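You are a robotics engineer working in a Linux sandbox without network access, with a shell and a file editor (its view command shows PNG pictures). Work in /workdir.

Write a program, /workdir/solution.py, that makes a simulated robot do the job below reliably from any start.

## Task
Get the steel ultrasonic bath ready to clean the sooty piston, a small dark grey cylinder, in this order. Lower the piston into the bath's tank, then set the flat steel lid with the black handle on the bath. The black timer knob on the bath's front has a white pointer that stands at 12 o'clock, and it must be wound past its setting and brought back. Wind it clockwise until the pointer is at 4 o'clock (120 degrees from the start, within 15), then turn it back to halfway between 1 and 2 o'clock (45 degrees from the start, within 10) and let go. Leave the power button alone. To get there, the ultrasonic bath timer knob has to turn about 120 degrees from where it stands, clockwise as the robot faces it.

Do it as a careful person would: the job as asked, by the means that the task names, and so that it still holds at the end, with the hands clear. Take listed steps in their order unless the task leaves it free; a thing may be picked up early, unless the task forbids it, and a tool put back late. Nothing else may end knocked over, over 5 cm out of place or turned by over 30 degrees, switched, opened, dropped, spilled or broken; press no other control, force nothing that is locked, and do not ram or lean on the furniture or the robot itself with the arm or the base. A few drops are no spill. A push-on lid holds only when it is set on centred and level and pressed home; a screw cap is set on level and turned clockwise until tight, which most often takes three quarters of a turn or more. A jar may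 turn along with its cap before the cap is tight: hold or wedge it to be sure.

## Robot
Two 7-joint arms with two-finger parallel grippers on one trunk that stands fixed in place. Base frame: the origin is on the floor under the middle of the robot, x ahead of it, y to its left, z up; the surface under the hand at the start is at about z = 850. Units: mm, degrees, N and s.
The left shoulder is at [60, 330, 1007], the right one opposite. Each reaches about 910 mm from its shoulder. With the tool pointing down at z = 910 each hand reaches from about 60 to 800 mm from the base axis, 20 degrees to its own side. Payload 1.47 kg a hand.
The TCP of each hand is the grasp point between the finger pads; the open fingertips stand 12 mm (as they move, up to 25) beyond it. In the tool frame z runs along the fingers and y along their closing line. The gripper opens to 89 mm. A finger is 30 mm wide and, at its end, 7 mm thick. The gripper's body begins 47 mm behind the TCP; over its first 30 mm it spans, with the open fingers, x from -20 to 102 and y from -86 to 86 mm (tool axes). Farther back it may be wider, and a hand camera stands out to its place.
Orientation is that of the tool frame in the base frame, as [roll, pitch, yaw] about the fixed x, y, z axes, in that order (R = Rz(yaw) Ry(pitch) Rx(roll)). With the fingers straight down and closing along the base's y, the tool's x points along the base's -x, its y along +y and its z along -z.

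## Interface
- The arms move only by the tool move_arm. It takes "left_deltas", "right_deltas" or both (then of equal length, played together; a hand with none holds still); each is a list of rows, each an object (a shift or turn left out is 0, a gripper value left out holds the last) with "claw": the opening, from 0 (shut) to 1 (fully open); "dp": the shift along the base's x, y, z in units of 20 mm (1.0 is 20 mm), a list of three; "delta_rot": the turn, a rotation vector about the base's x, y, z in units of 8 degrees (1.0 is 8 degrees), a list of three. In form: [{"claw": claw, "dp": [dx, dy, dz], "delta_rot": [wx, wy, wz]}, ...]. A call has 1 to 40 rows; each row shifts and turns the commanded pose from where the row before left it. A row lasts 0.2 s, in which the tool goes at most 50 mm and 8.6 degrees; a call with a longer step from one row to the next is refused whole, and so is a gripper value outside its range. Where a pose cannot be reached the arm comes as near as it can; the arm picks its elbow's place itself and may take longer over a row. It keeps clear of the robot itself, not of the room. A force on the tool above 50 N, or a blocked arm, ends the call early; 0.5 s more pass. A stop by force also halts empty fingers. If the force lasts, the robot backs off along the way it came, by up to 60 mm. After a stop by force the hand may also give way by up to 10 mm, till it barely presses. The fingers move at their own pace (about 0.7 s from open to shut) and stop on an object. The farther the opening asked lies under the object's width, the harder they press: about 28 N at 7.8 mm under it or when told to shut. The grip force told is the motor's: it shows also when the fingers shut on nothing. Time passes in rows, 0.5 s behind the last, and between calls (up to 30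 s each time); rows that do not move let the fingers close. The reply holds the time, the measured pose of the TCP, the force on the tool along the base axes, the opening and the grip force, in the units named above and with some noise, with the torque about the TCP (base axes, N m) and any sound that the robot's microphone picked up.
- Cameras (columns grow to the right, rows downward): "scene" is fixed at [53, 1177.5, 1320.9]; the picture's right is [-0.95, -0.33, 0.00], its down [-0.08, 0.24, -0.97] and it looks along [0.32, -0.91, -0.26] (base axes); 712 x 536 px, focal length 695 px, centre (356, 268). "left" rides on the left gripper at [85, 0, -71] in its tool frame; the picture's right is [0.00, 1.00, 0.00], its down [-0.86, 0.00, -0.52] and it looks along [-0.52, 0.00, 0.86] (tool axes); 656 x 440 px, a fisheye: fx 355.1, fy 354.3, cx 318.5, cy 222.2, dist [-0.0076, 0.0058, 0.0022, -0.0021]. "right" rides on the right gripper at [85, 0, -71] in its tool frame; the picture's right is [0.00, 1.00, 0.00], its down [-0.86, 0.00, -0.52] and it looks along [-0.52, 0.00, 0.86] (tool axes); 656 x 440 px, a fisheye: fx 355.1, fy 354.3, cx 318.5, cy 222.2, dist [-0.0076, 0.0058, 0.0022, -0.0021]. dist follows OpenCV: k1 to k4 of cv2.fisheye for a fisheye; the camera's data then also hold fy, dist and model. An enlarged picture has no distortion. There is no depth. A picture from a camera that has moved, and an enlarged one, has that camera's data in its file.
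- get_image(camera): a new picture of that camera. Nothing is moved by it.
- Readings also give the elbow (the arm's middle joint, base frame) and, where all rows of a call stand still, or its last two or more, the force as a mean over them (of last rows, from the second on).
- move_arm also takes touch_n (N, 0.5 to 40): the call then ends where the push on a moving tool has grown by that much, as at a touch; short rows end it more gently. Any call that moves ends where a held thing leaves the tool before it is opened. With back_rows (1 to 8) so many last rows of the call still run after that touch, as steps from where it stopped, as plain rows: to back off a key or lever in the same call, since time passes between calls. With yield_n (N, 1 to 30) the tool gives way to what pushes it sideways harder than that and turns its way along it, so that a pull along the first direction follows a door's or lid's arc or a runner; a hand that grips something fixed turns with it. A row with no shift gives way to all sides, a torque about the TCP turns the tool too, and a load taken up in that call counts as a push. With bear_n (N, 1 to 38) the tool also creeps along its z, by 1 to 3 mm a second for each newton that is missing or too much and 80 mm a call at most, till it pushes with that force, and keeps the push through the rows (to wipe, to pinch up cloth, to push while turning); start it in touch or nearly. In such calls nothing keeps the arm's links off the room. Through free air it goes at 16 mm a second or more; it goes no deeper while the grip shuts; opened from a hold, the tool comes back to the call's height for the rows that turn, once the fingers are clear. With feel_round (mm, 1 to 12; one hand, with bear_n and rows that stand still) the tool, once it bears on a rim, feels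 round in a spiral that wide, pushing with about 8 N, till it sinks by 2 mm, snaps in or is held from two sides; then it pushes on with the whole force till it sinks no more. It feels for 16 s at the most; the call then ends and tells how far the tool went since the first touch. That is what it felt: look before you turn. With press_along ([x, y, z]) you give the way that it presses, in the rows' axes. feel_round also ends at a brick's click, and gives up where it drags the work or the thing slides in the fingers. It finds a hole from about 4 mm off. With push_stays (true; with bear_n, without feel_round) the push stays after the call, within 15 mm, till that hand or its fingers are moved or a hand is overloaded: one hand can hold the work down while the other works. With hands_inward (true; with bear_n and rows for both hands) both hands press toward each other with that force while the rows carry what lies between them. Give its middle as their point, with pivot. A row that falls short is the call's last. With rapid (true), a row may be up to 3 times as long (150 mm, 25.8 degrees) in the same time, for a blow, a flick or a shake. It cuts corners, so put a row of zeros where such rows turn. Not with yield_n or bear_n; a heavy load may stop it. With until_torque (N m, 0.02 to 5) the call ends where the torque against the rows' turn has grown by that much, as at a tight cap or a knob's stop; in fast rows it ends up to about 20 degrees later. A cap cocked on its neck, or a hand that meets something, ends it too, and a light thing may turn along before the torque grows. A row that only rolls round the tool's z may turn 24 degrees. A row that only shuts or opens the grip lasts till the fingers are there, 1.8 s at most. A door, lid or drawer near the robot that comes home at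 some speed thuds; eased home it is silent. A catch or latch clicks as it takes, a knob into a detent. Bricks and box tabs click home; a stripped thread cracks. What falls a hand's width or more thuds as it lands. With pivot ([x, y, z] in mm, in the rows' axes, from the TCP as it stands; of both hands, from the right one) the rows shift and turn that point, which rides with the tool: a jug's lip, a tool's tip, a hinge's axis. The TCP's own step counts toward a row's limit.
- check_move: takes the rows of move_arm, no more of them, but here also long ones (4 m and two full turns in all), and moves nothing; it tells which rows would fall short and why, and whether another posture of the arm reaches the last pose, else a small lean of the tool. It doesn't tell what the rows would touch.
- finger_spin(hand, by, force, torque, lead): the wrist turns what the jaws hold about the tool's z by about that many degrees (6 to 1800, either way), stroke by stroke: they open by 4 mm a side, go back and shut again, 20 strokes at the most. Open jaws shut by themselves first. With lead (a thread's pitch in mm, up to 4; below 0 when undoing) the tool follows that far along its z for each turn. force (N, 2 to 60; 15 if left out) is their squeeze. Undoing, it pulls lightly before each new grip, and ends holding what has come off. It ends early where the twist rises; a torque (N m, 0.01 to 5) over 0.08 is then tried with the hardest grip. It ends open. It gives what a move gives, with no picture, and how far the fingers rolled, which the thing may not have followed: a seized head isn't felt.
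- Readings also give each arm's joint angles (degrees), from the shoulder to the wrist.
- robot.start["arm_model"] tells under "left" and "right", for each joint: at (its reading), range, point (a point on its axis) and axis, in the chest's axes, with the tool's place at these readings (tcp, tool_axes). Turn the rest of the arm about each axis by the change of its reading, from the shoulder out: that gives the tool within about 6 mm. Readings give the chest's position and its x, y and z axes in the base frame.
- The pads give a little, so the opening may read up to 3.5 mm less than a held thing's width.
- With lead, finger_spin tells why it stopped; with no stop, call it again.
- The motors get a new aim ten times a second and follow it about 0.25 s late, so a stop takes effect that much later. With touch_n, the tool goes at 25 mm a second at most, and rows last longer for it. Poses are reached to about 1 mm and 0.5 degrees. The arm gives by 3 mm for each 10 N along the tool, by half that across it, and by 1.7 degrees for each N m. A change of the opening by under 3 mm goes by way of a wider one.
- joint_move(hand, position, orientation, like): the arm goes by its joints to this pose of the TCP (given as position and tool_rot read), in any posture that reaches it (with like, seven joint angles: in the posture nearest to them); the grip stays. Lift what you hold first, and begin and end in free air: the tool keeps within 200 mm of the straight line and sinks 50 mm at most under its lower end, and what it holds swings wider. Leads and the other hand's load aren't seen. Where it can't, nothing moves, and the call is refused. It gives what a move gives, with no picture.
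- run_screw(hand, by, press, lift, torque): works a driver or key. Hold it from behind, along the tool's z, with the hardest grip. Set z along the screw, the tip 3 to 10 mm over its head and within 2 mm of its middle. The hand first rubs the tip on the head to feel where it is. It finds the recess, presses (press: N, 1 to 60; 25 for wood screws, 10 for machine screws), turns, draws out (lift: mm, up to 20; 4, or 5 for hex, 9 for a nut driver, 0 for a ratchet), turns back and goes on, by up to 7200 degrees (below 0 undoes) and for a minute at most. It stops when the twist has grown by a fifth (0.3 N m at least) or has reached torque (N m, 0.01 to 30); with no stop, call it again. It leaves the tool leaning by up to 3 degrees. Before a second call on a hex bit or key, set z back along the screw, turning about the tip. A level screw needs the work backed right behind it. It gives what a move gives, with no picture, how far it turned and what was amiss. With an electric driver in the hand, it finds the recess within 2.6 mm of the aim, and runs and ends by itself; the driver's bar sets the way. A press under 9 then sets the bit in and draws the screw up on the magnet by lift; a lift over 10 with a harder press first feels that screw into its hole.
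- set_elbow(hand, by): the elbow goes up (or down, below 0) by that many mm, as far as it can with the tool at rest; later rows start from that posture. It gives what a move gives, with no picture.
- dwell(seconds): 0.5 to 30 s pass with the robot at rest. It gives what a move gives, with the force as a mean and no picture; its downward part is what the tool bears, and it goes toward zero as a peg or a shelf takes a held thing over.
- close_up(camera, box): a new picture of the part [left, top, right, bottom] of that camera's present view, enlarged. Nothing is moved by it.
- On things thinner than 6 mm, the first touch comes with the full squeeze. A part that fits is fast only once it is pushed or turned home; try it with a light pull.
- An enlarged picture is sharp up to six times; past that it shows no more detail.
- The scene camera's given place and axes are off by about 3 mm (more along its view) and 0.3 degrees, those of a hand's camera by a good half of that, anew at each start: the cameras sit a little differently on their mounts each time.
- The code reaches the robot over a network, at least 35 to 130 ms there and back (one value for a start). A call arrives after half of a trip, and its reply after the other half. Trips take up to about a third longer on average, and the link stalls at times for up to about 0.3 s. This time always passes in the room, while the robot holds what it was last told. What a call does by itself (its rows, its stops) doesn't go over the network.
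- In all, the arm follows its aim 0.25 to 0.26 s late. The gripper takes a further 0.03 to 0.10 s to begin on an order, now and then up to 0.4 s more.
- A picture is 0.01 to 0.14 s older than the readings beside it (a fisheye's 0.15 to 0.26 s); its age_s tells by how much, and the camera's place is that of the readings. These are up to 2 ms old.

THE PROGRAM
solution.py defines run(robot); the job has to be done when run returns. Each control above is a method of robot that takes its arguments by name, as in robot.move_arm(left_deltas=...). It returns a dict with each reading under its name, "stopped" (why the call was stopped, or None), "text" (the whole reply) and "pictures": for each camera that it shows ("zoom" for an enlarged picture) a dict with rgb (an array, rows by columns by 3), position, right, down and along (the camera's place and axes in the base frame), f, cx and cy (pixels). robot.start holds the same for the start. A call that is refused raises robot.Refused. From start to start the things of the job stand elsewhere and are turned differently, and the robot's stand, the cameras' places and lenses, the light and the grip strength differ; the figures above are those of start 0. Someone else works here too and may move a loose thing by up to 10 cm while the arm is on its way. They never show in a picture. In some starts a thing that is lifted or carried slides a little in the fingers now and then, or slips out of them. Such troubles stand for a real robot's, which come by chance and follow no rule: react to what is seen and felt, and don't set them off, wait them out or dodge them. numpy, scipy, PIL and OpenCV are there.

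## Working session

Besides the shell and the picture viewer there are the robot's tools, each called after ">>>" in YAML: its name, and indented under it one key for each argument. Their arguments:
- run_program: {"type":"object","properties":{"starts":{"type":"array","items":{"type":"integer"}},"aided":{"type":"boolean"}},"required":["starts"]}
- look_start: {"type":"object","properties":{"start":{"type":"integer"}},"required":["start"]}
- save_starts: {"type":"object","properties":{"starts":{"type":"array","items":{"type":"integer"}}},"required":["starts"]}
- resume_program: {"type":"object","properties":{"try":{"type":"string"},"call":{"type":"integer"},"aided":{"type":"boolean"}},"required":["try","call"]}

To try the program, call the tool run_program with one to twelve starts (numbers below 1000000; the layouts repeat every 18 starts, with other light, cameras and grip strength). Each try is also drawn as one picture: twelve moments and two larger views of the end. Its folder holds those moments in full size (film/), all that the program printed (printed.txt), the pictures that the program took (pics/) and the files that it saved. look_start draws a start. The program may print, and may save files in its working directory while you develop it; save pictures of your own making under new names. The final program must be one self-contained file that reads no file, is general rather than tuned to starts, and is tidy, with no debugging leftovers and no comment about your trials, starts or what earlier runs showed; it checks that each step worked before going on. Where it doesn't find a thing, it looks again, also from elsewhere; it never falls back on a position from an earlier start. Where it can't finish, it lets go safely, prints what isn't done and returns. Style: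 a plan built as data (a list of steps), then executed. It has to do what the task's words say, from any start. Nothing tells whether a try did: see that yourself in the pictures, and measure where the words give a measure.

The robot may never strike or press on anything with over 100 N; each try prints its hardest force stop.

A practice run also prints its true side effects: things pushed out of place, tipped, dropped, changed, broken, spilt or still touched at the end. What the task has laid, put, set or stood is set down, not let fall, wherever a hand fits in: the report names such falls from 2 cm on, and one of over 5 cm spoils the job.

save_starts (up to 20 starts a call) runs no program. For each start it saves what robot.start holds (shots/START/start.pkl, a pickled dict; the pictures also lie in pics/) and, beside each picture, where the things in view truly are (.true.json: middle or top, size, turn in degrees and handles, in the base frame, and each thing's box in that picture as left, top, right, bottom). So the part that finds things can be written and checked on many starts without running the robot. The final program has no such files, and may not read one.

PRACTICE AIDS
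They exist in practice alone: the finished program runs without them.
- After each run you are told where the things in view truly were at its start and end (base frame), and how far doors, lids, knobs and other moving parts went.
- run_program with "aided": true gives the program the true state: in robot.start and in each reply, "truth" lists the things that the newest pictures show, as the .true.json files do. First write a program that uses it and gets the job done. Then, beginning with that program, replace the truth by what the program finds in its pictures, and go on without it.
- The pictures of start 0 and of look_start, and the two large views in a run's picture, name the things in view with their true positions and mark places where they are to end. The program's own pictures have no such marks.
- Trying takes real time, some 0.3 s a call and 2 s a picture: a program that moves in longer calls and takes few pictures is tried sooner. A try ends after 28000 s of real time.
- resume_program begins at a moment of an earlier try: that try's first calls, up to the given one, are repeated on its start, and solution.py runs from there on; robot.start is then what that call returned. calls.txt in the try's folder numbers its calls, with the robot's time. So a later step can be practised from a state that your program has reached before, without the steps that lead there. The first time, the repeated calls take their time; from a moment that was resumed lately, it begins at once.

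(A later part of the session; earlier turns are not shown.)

>>> run_program:
  starts: [18018,18019,18020,18021,18022,18023,18024,18025,18026]

```text
start 18018: the program ran to its end; ended at 227 s after 114 calls; force stops 0; side effects: none; picture: runs/016_start18018/film.png
truly, at the start (base frame, mm): sooty piston middle [229.0, 7.0, 873.0], turned 47.0 degrees; bath lid middle [325.0, 492.0, 866.0], turned -105.0 degrees; ultrasonic bath middle [650.0, 160.0, 940.0], turned -90.0 degrees; ultrasonic bath timer knob middle [553.0, 126.0, 882.0], turned to 0.0 degrees (shut 0.0, open 270.0); degreaser bottle trigger middle [640.0, 9.0, 1030.0], turned to -0.0 degrees (shut 0.0, open 20.0); new spark plug middle [510.0, -30.0, 894.0], turned -90.0 degrees; spark plug stand middle [510.0, -30.0, 861.0], turned -90.0 degrees; degreaser bottle middle [650.0, -20.0, 962.0], turned -70.0 degrees; brass jet block middle [350.0, -180.0, 858.0], turned -90.0 degrees; new air filter middle [500.0, -200.0, 877.0], turned -86.0 degrees; ultrasonic bath power button middle [559.0, 65.0, 876.0], slid to -0.0 (shut 0.0, open 2.0)
truly, at the end (base frame, mm): bath lid middle [649.0, 158.0, 1046.0], turned -90.0 degrees; ultrasonic bath middle [649.0, 160.0, 940.0], turned -90.0 degrees; ultrasonic bath timer knob middle [553.0, 126.0, 882.0], turned to 43.2 degrees (shut 0.0, open 270.0); degreaser bottle trigger middle [640.0, 9.0, 1030.0], turned to -0.0 degrees (shut 0.0, open 20.0); ultrasonic bath power button middle [559.0, 65.0, 876.0], slid to -0.0 (shut 0.0, open 2.0); new spark plug middle [510.0, -30.0, 894.0], turned -90.0 degrees; spark plug stand middle [510.0, -30.0, 861.0], turned -90.0 degrees; degreaser bottle middle [650.0, -20.0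, 962.0], turned -70.0 degrees; spare sprocket middle [350.0, -650.0, 852.0], turned -90.0 degrees; sponge middle [350.0, -500.0, 866.0]; new air filter middle [500.0, -200.0, 877.0], turned -86.0 degrees
truly, parts that move: ultrasonic bath timer knob turns from 0 (shut) to 270 (open) degrees: 0 at the start, 0 to 119.5 on the way, 43.2 at the end; degreaser bottle trigger turns from 0 (shut) to 20 (open) degrees: -0 at the start, -0 to -0 on the way, -0 at the end; ultrasonic bath power button slides from 0 (shut) to 2 (open) mm: -0 at the start, -0 to -0 on the way, -0 at the end; bottom third small-parts cabinet drawer slides from 0 (shut) to 125 (open) mm: 0 at the start, 0 to 0 on the way, 0 at the end; bottom second small-parts cabinet drawer slides from 0 (shut) to 125 (open) mm: 0 at the start, 0 to 0 on the way, 0 at the end; bottom right small-parts cabinet drawer slides from 0 (shut) to 125 (open) mm: 0 at the start, 0 to 0 on the way, 0 at the end; kitchen scale tare button slides from 0 (shut) to 2 (open) mm: -0 at the start, -0 to -0 on the way, -0 at the end; vice jaw slides from 0 (shut) to 80 (open) mm: 0 at the start, 0 to 0 on the way, 0 at the end
Could not pick up the piston: the piston is not where it was seen.
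Done: the piston is in the tank, the lid is on and the timer is set.

start 18019: the program ran to its end; ended at 220 s after 121 calls; force stops 0; side effects: piston is still touched; picture: runs/016_start18019/film.png
truly, at the start (base frame, mm): sooty piston middle [279.0, -201.0, 873.0], turned 35.0 degrees; bath lid middle [330.0, 341.0, 866.0], turned -171.0 degrees; ultrasonic bath middle [650.0, 160.0, 940.0], turned -90.0 degrees; ultrasonic bath timer knob middle [553.0, 126.0, 882.0], turned to 0.0 degrees (shut 0.0, open 270.0); degreaser bottle trigger middle [640.0, 9.0, 1030.0], turned to -0.0 degrees (shut 0.0, open 20.0); new spark plug middle [510.0, -30.0, 894.0], turned -90.0 degrees; brass jet block middle [350.0, -180.0, 858.0], turned -90.0 degrees; spark plug stand middle [510.0, -30.0, 861.0], turned -90.0 degrees
truly, at the end (base frame, mm): sooty piston middle [-68.0, -42.0, 760.0], turned -19.0 degrees; bath lid middle [330.0, 341.0, 866.0], turned -171.0 degrees; ultrasonic bath middle [650.0, 160.0, 940.0], turned -90.0 degrees; ultrasonic bath timer knob middle [553.0, 126.0, 882.0], turned to 0.0 degrees (shut 0.0, open 270.0); vice jaw middle [240.0, 730.0, 920.0], slid to 0.0 (shut 0.0, open 80.0); spare sprocket middle [350.0, -650.0, 852.0], turned -90.0 degrees; vice screw bar middle [165.0, 730.0, 896.0], turned to 0.0 degrees (shut 0.0, open 200.0); sponge middle [350.0, -500.0, 866.0]
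truly, parts that move: ultrasonic bath timer knob turns from 0 (shut) to 270 (open) degrees: 0 at the start, 0 to 0 on the way, 0 at the end; degreaser bottle trigger turns from 0 (shut) to 20 (open) degrees: -0 at the start, -0 to -0 on the way, -0 at the end; ultrasonic bath power button slides from 0 (shut) to 2 (open) mm: -0 at the start, -0 to -0 on the way, -0 at the end; vice jaw slides from 0 (shut) to 80 (open) mm: 0 at the start, 0 to 0 on the way, 0 at the end; vice screw bar turns from 0 (shut) to 200 (open) degrees: 0 at the start, 0 to 0 on the way, 0 at the end; kitchen scale tare button slides from 0 (shut) to 2 (open) mm: -0 at the start, -0 to -0 on the way, -0 at the end; bottom left small-parts cabinet drawer slides from 0 (shut) to 125 (open) mm: 0 at the start, 0 to 0 on the way, 0 at the end; bench grinder wheels turns from 0 (shut) to 180 (open) degrees: 0 at the start, 0 to 0 on the way, 0 at the end
Could not pick up the piston: it slipped out of the left hand.
Could not pick up the piston: the piston is not where it was seen.
Could not pick up the piston: neither hand has a way to it.
Could not pick up the piston: the piston is not where it was seen.
Could not pick up the piston: neither hand has a way to it.
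Not done: find the piston; get the piston clear of the bath; pick up the piston; lower the piston into the tank; look into the tank; see the piston in the tank; find the lid; pick up the lid; set the lid on the bath; see the lid square on the bath; face the timer knob; wind the knob to 4 o'clock; turn the knob back to its setting; take the hand away.

start 18020: the program ran to its end; ended at 176 s after 86 calls; force stops 0; side effects: none; picture: runs/016_start18020/film.png
truly, at the start (base frame, mm): sooty piston middle [260.0, -27.0, 873.0], turned 154.0 degrees; bath lid middle [315.0, 439.0, 866.0], turned 51.0 degrees; ultrasonic bath middle [650.0, 160.0, 940.0], turned -90.0 degrees; ultrasonic bath timer knob middle [553.0, 126.0, 882.0], turned to 0.0 degrees (shut 0.0, open 270.0); degreaser bottle trigger middle [640.0, 9.0, 1030.0], turned to -0.0 degrees (shut 0.0, open 20.0); new spark plug middle [510.0, -30.0, 894.0], turned -90.0 degrees; brass jet block middle [350.0, -180.0, 858.0], turned -90.0 degrees; spark plug stand middle [510.0, -30.0, 861.0], turned -90.0 degrees
truly, at the end (base frame, mm): bath lid middle [649.0, 158.0, 1046.0], turned 90.0 degrees; ultrasonic bath middle [649.0, 160.0, 940.0], turned -90.0 degrees; ultrasonic bath timer knob middle [553.0, 126.0, 882.0], turned to 42.5 degrees (shut 0.0, open 270.0); degreaser bottle trigger middle [640.0, 9.0, 1030.0], turned to -0.0 degrees (shut 0.0, open 20.0); ultrasonic bath power button middle [559.0, 65.0, 876.0], slid to -0.0 (shut 0.0, open 2.0); new spark plug middle [510.0, -30.0, 894.0], turned -90.0 degrees; spark plug stand middle [510.0, -30.0, 861.0], turned -90.0 degrees; degreaser bottle middle [650.0, -20.0, 962.0], turned -70.0 degrees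; spare sprocket middle [350.0, -650.0, 852.0], turned -90.0 degrees; sponge middle [350.0, -500.0, 866.0]; new air filter middle [500.0, -200.0, 877.0], turned -86.0 degrees; brass jet block middle [350.0, -180.0, 858.0], turned -90.0 degrees
truly, parts that move: ultrasonic bath timer knob turns from 0 (shut) to 270 (open) degrees: 0 at the start, 0 to 119 on the way, 42.5 at the end; degreaser bottle trigger turns from 0 (shut) to 20 (open) degrees: -0 at the start, -0 to -0 on the way, -0 at the end; ultrasonic bath power button slides from 0 (shut) to 2 (open) mm: -0 at the start, -0 to -0 on the way, -0 at the end; bottom third small-parts cabinet drawer slides from 0 (shut) to 125 (open) mm: 0 at the start, 0 to 0 on the way, 0 at the end; bottom second small-parts cabinet drawer slides from 0 (shut) to 125 (open) mm: 0 at the start, 0 to 0 on the way, 0 at the end; bottom right small-parts cabinet drawer slides from 0 (shut) to 125 (open) mm: 0 at the start, 0 to 0 on the way, 0 at the end; kitchen scale tare button slides from 0 (shut) to 2 (open) mm: -0 at the start, -0 to -0 on the way, -0 at the end; vice jaw slides from 0 (shut) to 80 (open) mm: 0 at the start, 0 to 0 on the way, 0 at the end
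Done: the piston is in the tank, the lid is on and the timer is set.

start 18021: the program ran to its end; ended at 177 s after 86 calls; force stops 0; side effects: none; picture: runs/016_start18021/film.png
truly, at the start (base frame, mm): sooty piston middle [529.0, -73.0, 873.0], turned 54.0 degrees; bath lid middle [560.0, 333.0, 866.0], turned 19.0 degrees; ultrasonic bath middle [750.0, 60.0, 940.0], turned -90.0 degrees; ultrasonic bath timer knob middle [653.0, 26.0, 882.0], turned to 0.0 degrees (shut 0.0, open 270.0)
truly, at the end (base frame, mm): bath lid middle [749.0, 58.0, 1046.0], turned 89.0 degrees; ultrasonic bath middle [749.0, 60.0, 940.0], turned -90.0 degrees; ultrasonic bath timer knob middle [653.0, 26.0, 882.0], turned to 40.7 degrees (shut 0.0, open 270.0); degreaser bottle trigger middle [740.0, -91.0, 1030.0], turned to -0.0 degrees (shut 0.0, open 20.0); ultrasonic bath power button middle [659.0, -35.0, 876.0], slid to -0.0 (shut 0.0, open 2.0); new spark plug middle [610.0, -130.0, 894.0], turned -90.0 degrees; spark plug stand middle [610.0, -130.0, 861.0], turned -90.0 degrees; degreaser bottle middle [750.0, -120.0, 962.0], turned -70.0 degrees; sponge middle [450.0, -600.0, 866.0]; spindle nut middle [748.0, 216.0, 859.0], turned 170.0 degrees; brass jet block middle [450.0, -280.0, 858.0], turned -90.0 degrees; new air filter middle [600.0, -300.0, 877.0], turned -86.0 degrees; spare sprocket middle [450.0, -750.0, 852.0], turned -90.0 degrees
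truly, parts that move: ultrasonic bath timer knob turns from 0 (shut) to 270 (open) degrees: 0 at the start, 0 to 118.7 on the way, 40.7 at the end; degreaser bottle trigger turns from 0 (shut) to 20 (open) degrees: -0 at the start, -0 to -0 on the way, -0 at the end; ultrasonic bath power button slides from 0 (shut) to 2 (open) mm: -0 at the start, -0 to -0 on the way, -0 at the end; kitchen scale tare button slides from 0 (shut) to 2 (open) mm: -0 at the start, -0 to -0 on the way, -0 at the end; bottom third small-parts cabinet drawer slides from 0 (shut) to 125 (open) mm: 0 at the start, 0 to 0 on the way, 0 at the end; bottom second small-parts cabinet drawer slides from 0 (shut) to 125 (open) mm: 0 at the start, 0 to 0 on the way, 0 at the end; bottom right small-parts cabinet drawer slides from 0 (shut) to 125 (open) mm: 0 at the start, 0 to 0 on the way, 0 at the end; vice jaw slides from 0 (shut) to 80 (open) mm: 0 at the start, 0 to 0 on the way, 0 at the end
Done: the piston is in the tank, the lid is on and the timer is set.

start 18022: the program ran to its end; ended at 200 s after 97 calls; force stops 0; side effects: none; picture: runs/016_start18022/film.png
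truly, at the start (base frame, mm): sooty piston middle [544.0, -146.0, 873.0], turned 86.0 degrees; bath lid middle [476.0, 157.0, 866.0], turned -12.0 degrees; ultrasonic bath middle [749.0, -40.0, 940.0], turned -90.0 degrees; ultrasonic bath timer knob middle [653.0, -74.0, 882.0], turned to 0.0 degrees (shut 0.0, open 270.0)
truly, at the end (base frame, mm): bath lid middle [751.0, -43.0, 1046.0], turned -89.0 degrees; ultrasonic bath middle [749.0, -41.0, 940.0], turned -90.0 degrees; ultrasonic bath timer knob middle [653.0, -74.0, 882.0], turned to 41.3 degrees (shut 0.0, open 270.0); degreaser bottle trigger middle [739.0, -191.0, 1030.0], turned to -0.0 degrees (shut 0.0, open 20.0); ultrasonic bath power button middle [659.0, -135.0, 876.0], slid to -0.0 (shut 0.0, open 2.0); new spark plug middle [610.0, -230.0, 894.0], turned -90.0 degrees; spark plug stand middle [610.0, -230.0, 861.0], turned -90.0 degrees; degreaser bottle middle [750.0, -220.0, 962.0], turned -70.0 degrees; sponge middle [450.0, -700.0, 866.0]; brass jet block middle [450.0, -380.0, 858.0], turned -90.0 degrees; new air filter middle [600.0, -400.0, 877.0], turned -86.0 degrees
truly, parts that move: ultrasonic bath timer knob turns from 0 (shut) to 270 (open) degrees: 0 at the start, 0 to 119.3 on the way, 41.3 at the end; vice jaw slides from 0 (shut) to 80 (open) mm: 0 at the start, 0 to 0 on the way, 0 at the end; vice screw bar turns from 0 (shut) to 200 (open) degrees: 0 at the start, 0 to 0 on the way, 0 at the end; degreaser bottle trigger turns from 0 (shut) to 20 (open) degrees: -0 at the start, -0 to -0 on the way, -0 at the end; ultrasonic bath power button slides from 0 (shut) to 2 (open) mm: -0 at the start, -0 to -0 on the way, -0 at the end; kitchen scale tare button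 slides from 0 (shut) to 2 (open) mm: -0 at the start, -0 to -0 on the way, -0 at the end; bottom third small-parts cabinet drawer slides from 0 (shut) to 125 (open) mm: 0 at the start, 0 to 0 on the way, 0 at the end; bottom second small-parts cabinet drawer slides from 0 (shut) to 125 (open) mm: 0 at the start, 0 to 0 on the way, 0 at the end
Done: the piston is in the tank, the lid is on and the timer is set.

start 18023: the program ran to its end; ended at 249 s after 127 calls; force stops 0; side effects: none; picture: runs/016_start18023/film.png
truly, at the start (base frame, mm): sooty piston middle [463.0, -141.0, 873.0], turned -74.0 degrees; bath lid middle [429.0, 639.0, 866.0], turned -94.0 degrees; ultrasonic bath middle [700.0, 310.0, 940.0], turned -90.0 degrees; ultrasonic bath timer knob middle [603.0, 276.0, 882.0], turned to 0.0 degrees (shut 0.0, open 270.0); degreaser bottle trigger middle [690.0, 159.0, 1030.0], turned to -0.0 degrees (shut 0.0, open 20.0); new air filter middle [550.0, -50.0, 877.0], turned -86.0 degrees; new spark plug middle [560.0, 120.0, 894.0], turned -90.0 degrees; brass jet block middle [400.0, -30.0, 858.0], turned -90.0 degrees; measuring jug middle [700.0, -70.0, 922.0], turned -70.0 degrees; degreaser bottle middle [700.0, 130.0, 962.0], turned -70.0 degrees; spark plug stand middle [560.0, 120.0, 861.0], turned -90.0 degrees; open grease tin middle [560.0, -190.0, 868.0], turned -90.0 degrees
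truly, at the end (base frame, mm): bath lid middle [700.0, 306.0, 1046.0], turned -90.0 degrees; ultrasonic bath middle [699.0, 310.0, 940.0], turned -90.0 degrees; ultrasonic bath timer knob middle [603.0, 276.0, 882.0], turned to 41.7 degrees (shut 0.0, open 270.0); degreaser bottle trigger middle [690.0, 159.0, 1030.0], turned to -0.0 degrees (shut 0.0, open 20.0); ultrasonic bath power button middle [609.0, 215.0, 876.0], slid to -0.0 (shut 0.0, open 2.0); new spark plug middle [560.0, 120.0, 894.0], turned -90.0 degrees; spark plug stand middle [560.0, 120.0, 861.0], turned -90.0 degrees; degreaser bottle middle [700.0, 130.0, 962.0], turned -70.0 degrees; old spark plug middle [423.0, -864.0, 969.0], turned -84.0 degrees; spare sprocket middle [400.0, -500.0, 852.0], turned -90.0 degrees; spindle nut middle [698.0, 466.0, 859.0], turned 170.0 degrees; brass jet block middle [400.0, -30.0, 858.0], turned -90.0 degrees; new air filter middle [550.0, -50.0, 877.0], turned -86.0 degrees; rusty footrest bar middle [382.0, -873.0, 859.0], turned -90.0 degrees
truly, parts that move: ultrasonic bath timer knob turns from 0 (shut) to 270 (open) degrees: 0 at the start, 0 to 119.9 on the way, 41.7 at the end; degreaser bottle trigger turns from 0 (shut) to 20 (open) degrees: -0 at the start, -0 to -0 on the way, -0 at the end; kitchen scale tare button slides from 0 (shut) to 2 (open) mm: -0 at the start, -0 to -0 on the way, -0 at the end; ultrasonic bath power button slides from 0 (shut) to 2 (open) mm: -0 at the start, -0 to -0 on the way, -0 at the end; bottom third small-parts cabinet drawer slides from 0 (shut) to 125 (open) mm: 0 at the start, 0 to 0 on the way, 0 at the end; bottom second small-parts cabinet drawer slides from 0 (shut) to 125 (open) mm: 0 at the start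, 0 to 0 on the way, 0 at the end; bottom right small-parts cabinet drawer slides from 0 (shut) to 125 (open) mm: 0 at the start, 0 to 0 on the way, 0 at the end; vice jaw slides from 0 (shut) to 80 (open) mm: 0 at the start, 0 to 0 on the way, 0 at the end
Could not pick up the lid: it slipped out of the left hand.
Could not set the lid on the bath: it slipped out of the left hand.
Could not see the lid square on the bath: the lid is off by 359 mm and 3 degrees.
Done: the piston is in the tank, the lid is on and the timer is set.

start 18024: the program ran to its end; ended at 189 s after 88 calls; force stops 0; side effects: none; picture: runs/016_start18024/film.png
truly, at the start (base frame, mm): sooty piston middle [315.0, -278.0, 873.0], turned 21.0 degrees; bath lid middle [389.0, 208.0, 866.0], turned 98.0 degrees; ultrasonic bath middle [650.0, -140.0, 940.0], turned -90.0 degrees; ultrasonic bath timer knob middle [553.0, -174.0, 882.0], turned to 0.0 degrees (shut 0.0, open 270.0)
truly, at the end (base frame, mm): bath lid middle [648.0, -145.0, 1046.0], turned 89.0 degrees; ultrasonic bath middle [649.0, -140.0, 940.0], turned -90.0 degrees; ultrasonic bath timer knob middle [553.0, -174.0, 882.0], turned to 42.5 degrees (shut 0.0, open 270.0); degreaser bottle trigger middle [640.0, -291.0, 1030.0], turned to -0.0 degrees (shut 0.0, open 20.0); ultrasonic bath power button middle [559.0, -235.0, 876.0], slid to -0.0 (shut 0.0, open 2.0); new spark plug middle [510.0, -330.0, 894.0], turned -90.0 degrees; spark plug stand middle [510.0, -330.0, 861.0], turned -90.0 degrees; degreaser bottle middle [650.0, -320.0, 962.0], turned -70.0 degrees; brass jet block middle [350.0, -480.0, 858.0], turned -90.0 degrees; sponge middle [350.0, -800.0, 866.0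]; new air filter middle [500.0, -500.0, 877.0], turned -86.0 degrees; open grease tin middle [510.0, -640.0, 868.0], turned -90.0 degrees
truly, parts that move: ultrasonic bath timer knob turns from 0 (shut) to 270 (open) degrees: 0 at the start, 0 to 117.8 on the way, 42.5 at the end; vice jaw slides from 0 (shut) to 80 (open) mm: 0 at the start, 0 to 0 on the way, 0 at the end; vice screw bar turns from 0 (shut) to 200 (open) degrees: 0 at the start, 0 to 0 on the way, 0 at the end; degreaser bottle trigger turns from 0 (shut) to 20 (open) degrees: -0 at the start, -0 to -0 on the way, -0 at the end; ultrasonic bath power button slides from 0 (shut) to 2 (open) mm: -0 at the start, -0 to -0 on the way, -0 at the end; bottom third small-parts cabinet drawer slides from 0 (shut) to 125 (open) mm: 0 at the start, 0 to 0 on the way, 0 at the end; bottom second small-parts cabinet drawer slides from 0 (shut) to 125 (open) mm: 0 at the start, 0 to 0 on the way, 0 at the end; bottom right small-parts cabinet drawer slides from 0 (shut) to 125 (open) mm: 0 at the start, 0 to 0 on the way, 0 at the end
Done: the piston is in the tank, the lid is on and the timer is set.

start 18025: the program ran to its end; ended at 235 s after 117 calls; force stops 0; side effects: none; picture: runs/016_start18025/film.png
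truly, at the start (base frame, mm): sooty piston middle [369.0, -203.0, 873.0], turned 88.0 degrees; bath lid middle [375.0, 594.0, 866.0], turned -155.0 degrees; ultrasonic bath middle [700.0, 210.0, 940.0], turned -90.0 degrees; ultrasonic bath timer knob middle [603.0, 176.0, 882.0], turned to 0.0 degrees (shut 0.0, open 270.0); brass jet block middle [400.0, -130.0, 858.0], turned -90.0 degrees
truly, at the end (base frame, mm): bath lid middle [700.0, 209.0, 1046.0], turned -89.0 degrees; ultrasonic bath middle [699.0, 209.0, 940.0], turned -90.0 degrees; ultrasonic bath timer knob middle [603.0, 176.0, 882.0], turned to 44.7 degrees (shut 0.0, open 270.0); degreaser bottle trigger middle [690.0, 59.0, 1030.0], turned to -0.0 degrees (shut 0.0, open 20.0); ultrasonic bath power button middle [609.0, 115.0, 876.0], slid to -0.0 (shut 0.0, open 2.0); new spark plug middle [560.0, 20.0, 894.0], turned -90.0 degrees; spark plug stand middle [560.0, 20.0, 861.0], turned -90.0 degrees; degreaser bottle middle [700.0, 30.0, 962.0], turned -70.0 degrees; spare sprocket middle [400.0, -600.0, 852.0], turned -90.0 degrees; sponge middle [400.0, -450.0, 866.0]; brass jet block middle [400.0, -130.0, 858.0], turned -90.0 degrees; new air filter middle [550.0, -150.0, 877.0], turned -86.0 degrees
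truly, parts that move: ultrasonic bath timer knob turns from 0 (shut) to 270 (open) degrees: 0 at the start, 0 to 119.3 on the way, 44.7 at the end; degreaser bottle trigger turns from 0 (shut) to 20 (open) degrees: -0 at the start, -0 to -0 on the way, -0 at the end; ultrasonic bath power button slides from 0 (shut) to 2 (open) mm: -0 at the start, -0 to -0 on the way, -0 at the end; vice screw bar turns from 0 (shut) to 200 (open) degrees: 0 at the start, 0 to 0 on the way, 0 at the end; vice jaw slides from 0 (shut) to 80 (open) mm: 0 at the start, 0 to 0 on the way, 0 at the end; bottom third small-parts cabinet drawer slides from 0 (shut) to 125 (open) mm: 0 at the start, 0 to 0 on the way, 0 at the end; bottom second small-parts cabinet drawer slides from 0 (shut) to 125 (open) mm: 0 at the start, 0 to 0 on the way, 0 at the end; bottom right small-parts cabinet drawer slides from 0 (shut) to 125 (open) mm: 0 at the start, 0 to 0 on the way, 0 at the end
Could not pick up the piston: the piston is not where it was seen.
Done: the piston is in the tank, the lid is on and the timer is set.

start 18026: the program ran to its end; ended at 201 s after 97 calls; force stops 0; side effects: none; picture: runs/016_start18026/film.png
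truly, at the start (base frame, mm): sooty piston middle [248.0, -206.0, 873.0], turned -92.0 degrees; bath lid middle [308.0, 113.0, 866.0], turned 98.0 degrees; ultrasonic bath middle [649.0, -140.0, 940.0], turned -90.0 degrees; ultrasonic bath timer knob middle [553.0, -174.0, 882.0], turned to 0.0 degrees (shut 0.0, open 270.0)
truly, at the end (base frame, mm): bath lid middle [644.0, -140.0, 1046.0], turned 90.0 degrees; ultrasonic bath middle [649.0, -140.0, 940.0], turned -90.0 degrees; ultrasonic bath timer knob middle [553.0, -174.0, 882.0], turned to 44.8 degrees (shut 0.0, open 270.0); degreaser bottle trigger middle [639.0, -291.0, 1030.0], turned to -0.0 degrees (shut 0.0, open 20.0); ultrasonic bath power button middle [559.0, -235.0, 876.0], slid to -0.0 (shut 0.0, open 2.0); new spark plug middle [510.0, -330.0, 894.0], turned -90.0 degrees; spark plug stand middle [510.0, -330.0, 861.0], turned -90.0 degrees; degreaser bottle middle [650.0, -320.0, 962.0], turned -70.0 degrees; brass jet block middle [350.0, -480.0, 858.0], turned -90.0 degrees; sponge middle [350.0, -800.0, 866.0]; new air filter middle [500.0, -500.0, 877.0], turned -86.0 degrees; open grease tin middle [510.0, -640.0, 868.0], turned -90.0 degrees
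truly, parts that move: ultrasonic bath timer knob turns from 0 (shut) to 270 (open) degrees: 0 at the start, 0 to 119.2 on the way, 44.8 at the end; vice jaw slides from 0 (shut) to 80 (open) mm: 0 at the start, 0 to 0 on the way, 0 at the end; vice screw bar turns from 0 (shut) to 200 (open) degrees: 0 at the start, 0 to 0 on the way, 0 at the end; degreaser bottle trigger turns from 0 (shut) to 20 (open) degrees: -0 at the start, -0 to -0 on the way, -0 at the end; ultrasonic bath power button slides from 0 (shut) to 2 (open) mm: -0 at the start, -0 to -0 on the way, -0 at the end; bottom third small-parts cabinet drawer slides from 0 (shut) to 125 (open) mm: 0 at the start, 0 to 0 on the way, 0 at the end; bottom second small-parts cabinet drawer slides from 0 (shut) to 125 (open) mm: 0 at the start, 0 to 0 on the way, 0 at the end; bottom right small-parts cabinet drawer slides from 0 (shut) to 125 (open) mm: 0 at the start, 0 to 0 on the way, 0 at the end
Done: the piston is in the tank, the lid is on and the timer is set.
```

```bash
cd /workdir; ls; ls runs | tail -20; wc -l solution.py; diff solution.py dev_bak2/solution_v1.py && echo same
```

```text
__pycache__
dev
dev_bak1
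dev_bak2
mont.py
pics
runs
shots
solution.py
start0
summ.py
013_start3
013_start8
014_start3
015_start11
015_start12
015_start13
015_start14
015_start2
015_start5
015_start7
015_start9
016_start18018
016_start18019
016_start18020
016_start18021
016_start18022
016_start18023
016_start18024
016_start18025
016_start18026
1301 solution.py
same
```

```bash
cd /workdir; cat solution.py | sed -n 1,420p
```

```text
"""Ready the ultrasonic bath: piston into the tank, lid on, timer wound and brought back.

Lengths are in mm and angles in degrees. A pose is a 4 x 4 matrix in the base frame.
"""
from collections import Counter, namedtuple
from functools import partial
from itertools import product

import cv2
import numpy as np
from scipy import ndimage
from scipy.spatial.transform import Rotation

BENCH = 850.0

# The bath's frame: origin in the middle of the rim, x from the front to the back, z up.
BATH_HEIGHT = 180.0
BATH_HALF = np.array([88.0, 135.0])
TANK_HALF = np.array([60.0, 107.0])
TANK_DEPTH = 120.0
KNOB_AT = np.array([-88.0, -34.0, -148.0])
KNOB_RADIUS, KNOB_LENGTH = 11.0, 16.0
DISPLAY_AT, DISPLAY_HALF = np.array([-89.0, 47.0, -148.5]), np.array([14.0, 30.0])
BUTTON_AT = np.array([-91.0, -95.0, -154.0])

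# The lid's frame: origin in the middle of its underside, y along the handle.
LID_HALF = np.array([84.0, 131.0])
LID_THICK = 3.0
BAR_HEIGHT, BAR_WIDTH = 25.0, 8.0

# The piston's frame: origin in its middle, z up; when it lies on its side, y is along its axis.
PISTON_RADIUS, PISTON_HEIGHT = 20.0, 47.0

FULL_OPENING = 89.0
ELBOW_STRAIGHT = 22.0
HANDS = ("left", "right")


class Trouble(Exception):
    """A step did not work out; the text says what was seen or felt."""


class Blocked(Trouble):
    """The hand met something, could not get there or cannot see from there; another way may do better."""


# ---------------------------------------------------------------- geometry

def shift(x=0.0, y=0.0, z=0.0):
    pose = np.eye(4)
    pose[:3, 3] = x, y, z
    return pose


def turn(axis, degrees):
    pose = np.eye(4)
    pose[:3, :3] = Rotation.from_euler(axis, degrees, degrees=True).as_matrix()
    return pose


def placed(x, y, z, yaw):
    return shift(x, y, z) @ turn("z", yaw)


def downward(lean=0.0):
    """Fingers down, camera on the +x side; a lean swings the fingertips toward +x."""
    return turn("y", -lean) @ turn("x", 180)


def raised(pose, by):
    return shift(z=by) @ pose


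def backed(pose, by):
    return pose @ shift(z=-by)


def carry(pose, points):
    """Points of a pose's own frame in the outer frame; poses may be stacked."""
    return points @ np.swapaxes(pose[..., :3, :3], -1, -2) + pose[..., None, :3, 3]


def heading(vector):
    return float(np.degrees(np.arctan2(vector[1], vector[0])))


def apart(pose, other):
    """The level distance between two poses."""
    return float(np.linalg.norm(pose[:2, 3] - other[:2, 3]))


def within(pose, frame, half):
    return bool((np.abs((pose[:3, 3] - frame[:3, 3]) @ frame[:3, :2]) < half).all())


def wrapped(angle, period=360.0):
    return (angle + period / 2) % period - period / 2


def difference(start, end):
    """The shift and the rotation vector that take one pose to another."""
    spin = Rotation.from_matrix(end[:3, :3] @ start[:3, :3].T).as_rotvec(degrees=True)
    return end[:3, 3] - start[:3, 3], spin


def subdivided(route, step, step_degrees):
    """The poses along a route, after its first, in steps no longer than those given."""
    poses = []
    for start, end in zip(route, route[1:]):
        move, spin = difference(start, end)
        count = int(np.ceil(max(np.linalg.norm(move) / step, np.linalg.norm(spin) / step_degrees, 1e-6)))
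        for part in np.arange(1, count + 1) / count:
            pose = shift(*(start[:3, 3] + part * move))
            pose[:3, :3] = Rotation.from_rotvec(part * spin, degrees=True).as_matrix() @ start[:3, :3]
            poses.append(pose)
    return poses


def box_points(xs, ys, zs, spacing=12.0):
    """Points on the edges of a box."""
    axes = [np.linspace(low, high, 2 + int(abs(high - low) / spacing)) for low, high in (xs, ys, zs)]
    grid = np.stack(np.meshgrid(*axes), -1).reshape(-1, 3)
    on_side = sum(np.isin(grid[:, i], (axis[0], axis[-1])) for i, axis in enumerate(axes))
    return grid[on_side >= 2]


def fingertip(opening):
    """How far the fingertips stand beyond the TCP."""
    return 25.0 - 13.0 * (opening / FULL_OPENING) ** 2.6


def finger_points(opening):
    tip, half = fingertip(opening), opening / 2
    one = np.vstack([box_points((-15.5, 15.5), (half, half + 7), (tip - 10, tip)),
                     box_points((-10, 10), (half, half + 14), (tip - 55, tip - 10))])
    return np.vstack([one, one * (1, -1, 1)])


def hand_points(opening):
    """The outline of the gripper, its camera and the wrist in the tool frame."""
    knuckle, back = 54 + 0.39 * opening, -38 - 0.3 * opening
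    return np.vstack([
        finger_points(opening),
        box_points((-8, 8), (-knuckle, knuckle), (back - 10, back + 5)),
        box_points((-22, 22), (-51, 51), (-70, -47)),
        box_points((-29, 29), (-51, 51), (-120, -85)),
        box_points((-38, 38), (-48, 48), (-250, -135), 30),
        box_points((-53, -30), (-16, 16), (-116, -80), 5),
        carry(shift(85, 0, -71) @ turn("y", -31), box_points((-13, 13), (-14, 14), (-26, 0))),
    ])


def bath_gap(points):
    """The distance from points in the bath's frame to the bath's walls, rim and knob."""
    side, up = np.abs(points[..., :2]), points[..., 2]
    outside = np.linalg.norm(np.maximum(side - BATH_HALF, 0), axis=-1) + np.minimum((side - BATH_HALF).max(-1), 0)
    across = np.maximum(outside, (TANK_HALF - side).min(-1))
    to_knob = np.linalg.norm(points - KNOB_AT + (KNOB_LENGTH / 2, 0, 0), axis=-1) - KNOB_RADIUS - 3
    return np.minimum(np.where((up > 0) & (across > 0), np.hypot(up, across), np.maximum(up, across)), to_knob)


# ---------------------------------------------------------------- kinematics

class Arm:
    """One arm's joints, for judging routes before they are driven."""

    def __init__(self, start, name):
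        model = start["arm_model"][name]
        chest = np.array(start["chest axes"])
        origin = np.array(start["chest position"])
        self.at = np.array(model["at"])
        self.low, self.high = np.array(model["range"]).T
        self.low[3] = ELBOW_STRAIGHT
        self.points = np.array(model["point"]) @ chest + origin
        self.axes = np.array(model["axis"]) @ chest
        self.axes /= np.linalg.norm(self.axes, axis=1, keepdims=True)
        self.tool = shift(*(np.array(model["tcp"]) @ chest + origin))
        self.tool[:3, :3] = Rotation.from_matrix((np.array(model["tool_axes"]) @ chest).T).as_matrix()
        self.shoulder = self.points[0]

    def bearing(self, point):
        return heading(point[:2] - self.shoulder[:2])

    def forward(self, joints):
        """Tool poses and Jacobians (metres, radians) for a stack of joint angles."""
        chain = np.tile(np.eye(4), (len(joints), 1, 1))
        points, axes = [], []
        for point, axis, change in zip(self.points, self.axes, (joints - self.at).T):
            points.append(chain[:, :3, :3] @ point + chain[:, :3, 3])
            axes.append(chain[:, :3, :3] @ axis)
            link = np.tile(np.eye(4), (len(joints), 1, 1))
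            link[:, :3, :3] = Rotation.from_rotvec(np.outer(change, axis), degrees=True).as_matrix()
            link[:, :3, 3] = point - link[:, :3, :3] @ point
            chain = chain @ link
        tool = chain @ self.tool
        points, axes = np.stack(points, 1), np.stack(axes, 1)
        linear = np.cross(axes, tool[:, None, :3, 3] - points) / 1000
        return tool, np.concatenate([linear, axes], 2).transpose(0, 2, 1)

    def solve(self, joints, targets, rounds):
        """Damped least squares from the joints given, easing off the joints' limits."""
        for left in range(rounds, -1, -1):
            tool, jacobian = self.forward(joints)
            spin = Rotation.from_matrix(targets[:, :3, :3] @ tool[:, :3, :3].transpose(0, 2, 1)).as_rotvec()
            error = np.hstack([(targets[:, :3, 3] - tool[:, :3, 3]) / 1000, spin])
            if not left:
                return joints, np.linalg.norm(error * (1000, 1000, 1000, 300, 300, 300), axis=1)
            inverse = jacobian.transpose(0, 2, 1) @ np.linalg.inv(
                jacobian @ jacobian.transpose(0, 2, 1) + 1e-4 * np.eye(6))
            ease = 0.2 * (np.maximum(self.low + 35 - joints, 0) - np.maximum(joints - self.high + 35, 0))
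            wish = np.radians(ease)[..., None] * (left > 1)
            step = np.degrees(wish + inverse @ (error[..., None] - jacobian @ wish))[..., 0]
            step /= np.maximum(np.abs(step).max(1, keepdims=True) / 15, 1)
            joints = np.clip(joints + step, self.low, self.high)

    def postures(self, poses, swing):
        """Elbow-up joint angles for each pose, the elbow swung aside by about the angle given."""
        bearings = [self.bearing(pose[:3, 3] - 150 * pose[:3, 2]) for pose in poses]
        joints = np.tile([0.0, -10, 0, 95, 0, 80, 0], (len(poses), 1))
        joints[:, 0] = (np.array(bearings) + swing) * np.sign(self.axes[0, 2])
        joints[:, 2] = -swing * np.sign(self.axes[0, 2])
        joints[:, 1] -= abs(swing) / 3
        tools, _ = self.forward(joints)
        own = tools[:, :3, :3].transpose(0, 2, 1) @ poses[:, :3, :3]
        roll = np.degrees(np.arctan2(own[:, 1, 0] - own[:, 0, 1], own[:, 0, 0] + own[:, 1, 1]))
        joints[:, 6] = np.clip(roll * np.sign(self.axes[6] @ self.tool[:3, 2]), -160, 160)
        return self.solve(joints, poses, 25)[0]

    def follow(self, routes):
        """For each route: the best joints to begin it with, and the least margin to a joint's limit on it."""
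        paths = [[route[0]] + subdivided(route, 50, 15) for route in routes]
        length = max(map(len, paths))
        paths = np.array([path + path[-1:] * (length - len(path)) for path in paths])
        swings = (0, -60, 60)
        first = np.vstack([self.postures(paths[:, 0], swing) for swing in swings])
        joints, margin = first, np.full(len(first), np.inf)
        for targets in np.tile(paths, (len(swings), 1, 1, 1)).transpose(1, 0, 2, 3):
            joints, miss = self.solve(joints, targets, 4)
            room = np.minimum(joints - self.low, self.high - joints).min(1)
            margin = np.minimum(margin, np.where(miss < 2, room, -miss))
        margin, first = margin.reshape(len(swings), -1), first.reshape(len(swings), -1, 7)
        best, each = (np.minimum(margin, 25) - np.abs(swings)[:, None] / 20).argmax(0), np.arange(len(routes))
        return first[best, each], margin[best, each]


# ---------------------------------------------------------------- measuring edges in pictures

TONES = np.array([[1 / 3, 1 / 3, 1 / 3], [1.6, 0, -1.6], [-0.8, 1.6, -0.8]], np.float32)
LIGHT = 0
TRIALS = np.random.default_rng(0).uniform(-1, 1, (2500, 6)) * (np.arange(2500) > 0)[:, None]

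Fit = namedtuple("Fit", "pose match seen")


class View:
    """A picture as log brightness and two log colour ratios, with its camera. Hidden parts read NaN."""

    def __init__(self, picture, offset=0.0, hidden=()):
        self.position = picture["position"] + offset
        self.axes = np.array([picture[key] for key in ("right", "down", "along")])
        self.focal = np.array([picture["f"], picture.get("fy", picture["f"])])
        self.centre = np.array([picture["cx"], picture["cy"]]) - 0.5
        self.fisheye = picture["dist"] if picture.get("model") == "fisheye" else None
        self.tones = np.log(cv2.GaussianBlur(picture["rgb"].astype(np.float32), (0, 0), 0.7) + 12) @ TONES.T
        mask = np.zeros(self.tones.shape[:2], np.uint8)
        for points in hidden:
            pixels = np.clip(self.pixels(points), -5000, 5000).astype(np.int32)
            cv2.fillConvexPoly(mask, cv2.convexHull(pixels), 1)
        self.tones[cv2.dilate(mask, np.ones((5, 5))) > 0] = np.nan

    def pixels(self, points):
        local = (points - self.position) @ self.axes.T
        if self.fisheye is None:
            return self.centre + self.focal * local[..., :2] / np.maximum(local[..., 2:], 1e-3)
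        aside = np.linalg.norm(local[..., :2], axis=-1, keepdims=True) + 1e-9
        angle = np.minimum(np.arctan2(aside, local[..., 2:]), 1.4)
        bent = angle * np.polyval([*self.fisheye[::-1], 1], angle ** 2)
        return self.centre + self.focal * local[..., :2] / aside * bent

    def at(self, pixels):
        grid = pixels.astype(np.float32).reshape(-1, pixels.shape[-2], 2)
        tones = cv2.remap(self.tones, grid, None, cv2.INTER_LINEAR, borderValue=(np.nan,) * 3)
        return tones.reshape(*pixels.shape[:-1], 3)

    def sample(self, points):
        return self.at(self.pixels(points))

    def eye(self, pose):
        """The camera's place in a thing's own frame."""
        return (self.position - pose[:3, 3]) @ pose[:3, :3]


def pieces(curve, count):
    """A curve, given as a function on 0..1, as short pieces of five points each."""
    return curve(((np.arange(count)[:, None] + np.linspace(0.1, 0.9, 5)) / count)[..., None])


def line(start, end, count):
    return pieces(lambda part: (1 - part) * np.array(start) + part * np.array(end), count)


def arc(radius, height, count, first=0.0, last=360.0):
    def curve(part):
        angle = np.radians(first + part * (last - first))
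        return np.concatenate([radius * np.cos(angle), radius * np.sin(angle), np.full_like(angle, height)], -1)
    return pieces(curve, count)


def rectangle(half, height, length, corner=4.0):
    x, y = half
    sides = [line((x, corner - y, 0), (x, y - corner, 0), max(round(2 * y / length), 1)),
             line((corner - x, y, 0), (x - corner, y, 0), max(round(2 * x / length), 1))]
    return np.vstack(sides + [side * (-1, -1, 1) for side in sides]) + (0, 0, height)


def nudged(pose, change):
    """A pose shifted along and turned about its own axes."""
    step = shift(*change[:3])
    step[:3, :3] = Rotation.from_rotvec(change[3:], degrees=True).as_matrix()
    return pose @ step


def edge_normals(view, edges):
    pixels = view.pixels(edges)
    along = np.gradient(pixels, axis=1)
    return pixels, along[..., ::-1] * (1, -1) / (np.linalg.norm(along, axis=-1, keepdims=True) + 1e-9)


def edge_strength(view, edges, reach):
    """For each piece, how clear an edge (0 to 1) lies at each whole pixel within reach beside it."""
    pixels, normals = edge_normals(view, edges)
    offsets = np.arange(-reach - 1, reach + 2)[:, None]
    profile = view.at(pixels[:, :, None] + normals[:, :, None] * offsets).mean(1)
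    contrast = np.linalg.norm(profile[:, 2:] - profile[:, :-2], axis=-1)
    return contrast / (contrast + 0.2)


def fit(outline, pose, views, spread, rounds=6):
    """Shift and turn a pose, within about the spread, till its outline lies on the pictures' edges."""
    spread = np.array(spread, float)
    for _ in range(rounds):
        trials, total = TRIALS * spread, np.zeros(len(TRIALS))
        for view in views:
            edges = outline(view.eye(pose))
            pixels, normals = edge_normals(view, carry(pose, edges))
            moved = view.pixels(carry(np.array([nudged(pose, unit) for unit in np.eye(6)]), edges[:, 2]))
            slope = ((moved - pixels[:, 2]) * normals[:, 2]).sum(-1)
            inside = np.isfinite(view.at(pixels)).all((1, 2))
            if not inside.any():
                continue
            offsets = (trials @ slope[:, inside]).T
            reach = min(int(np.abs(offsets).max()) + 3, 150)
            strength = np.nan_to_num(edge_strength(view, carry(pose, edges[inside]), reach), nan=0.15)
            strength = ndimage.gaussian_filter1d(strength, max(offsets.std() / 5, 0.5), axis=1)
            rows = np.broadcast_to(np.arange(len(offsets))[:, None], offsets.shape)
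            grid = np.stack([offsets + reach, rows], -1).astype(np.float32)
            total += cv2.remap(strength, grid, None, cv2.INTER_LINEAR).sum(0)
        total -= 0.1 * (TRIALS ** 2).sum(1)
        pose = nudged(pose, trials[np.argsort(-total)[:5]].mean(0))
        spread *= 0.55
    return judge(outline, pose, views)


def judge(outline, pose, views):
    """How far edges on the outline stand out from their surroundings, and how much of it is in sight."""
    gains, shares = [np.zeros(0)], []
    for view in views:
        strength = edge_strength(view, carry(pose, outline(view.eye(pose))), 7)
        on = strength[:, 6:9].max(1)
        beside = np.nan_to_num(np.median(strength[:, [0, 1, 2, -3, -2, -1]], axis=1), nan=0.2)
        gains.append((on - beside)[np.isfinite(on)])
        shares.append(np.isfinite(on).mean())
    gains = np.concatenate(gains)
    return Fit(pose, np.minimum(gains, 0.35).sum() / 0.35 / max(len(gains), 1), max(shares))


# ---------------------------------------------------------------- what the things look like

def pads_outline(eye):
    """The open fingers' silhouette, in the tool frame."""
    one = np.vstack([line((-12, 44.5, 11.6), (11, 44.5, 11.6), 5), line((-14.3, 44.5, 9), (-14.3, 44.5, -18), 4),
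                     line((15, 52, 9), (15, 53.2, -18), 5), line((15, 46.5, 11.6), (15, 50.5, 11.6), 1)])
    return np.vstack([one, one * (1, -1, 1)])


def finger_hulls(opening):
    """Convex parts of the gripper that its own camera sees, in the tool frame."""
    tip, half = fingertip(opening), opening / 2
    parts = [box_points((-15.5, 15.5), (half - 0.5, half + 10), (tip - 37, tip + 0.5)),
             box_points((-12, 12), (half + 2, half + 24), (tip - 62, tip - 33)),
             box_points((-12, 12), (min(half, 20), half + 45), (-70, tip - 50))]
    return parts + [part * (1, -1, 1) for part in parts] + [box_points((-22, 22), (-60, 60), (-70, -45))]


def cylinder_outline(eye, radius, low, high, count):
    """The silhouette of a cylinder round the z axis."""
    aside, toward = np.hypot(eye[0], eye[1]), heading(eye)
    if aside <= radius:
        return arc(radius, np.clip(eye[2], low, high), count)
    half = np.degrees(np.arccos(radius / aside))
    parts = []
    for height, faces_eye in ((low, eye[2] < low), (high, eye[2] > high)):
        first, last = (half, 360 - half) if faces_eye else (-half, half)
        parts.append(arc(radius, height, round(count * (last - first) / 360), toward + first, toward + last))
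    flank = round(count * (high - low) / (2 * np.pi * radius) * aside / np.linalg.norm(eye))
    for side in (toward - half, toward + half):
        parts.append(carry(turn("z", side), line((radius, 0, low), (radius, 0, high), flank)))
    return np.vstack(parts)


def standing_outline(eye):
    """The piston's skirt is a little slimmer than its widest part, and its edges are rounded."""
    return cylinder_outline(eye, PISTON_RADIUS - 0.9, -PISTON_HEIGHT / 2 + 0.2, PISTON_HEIGHT / 2 - 1.2, 16)


def upended_outline(eye):
    """Upside down, the piston shows its hollow inside a thin rim."""
    body = cylinder_outline(eye, PISTON_RADIUS - 0.5, -PISTON_HEIGHT / 2 + 1.2, PISTON_HEIGHT / 2, 16)
    return np.vstack([body, arc(PISTON_RADIUS - 3.7, PISTON_HEIGHT / 2, 12)])
```

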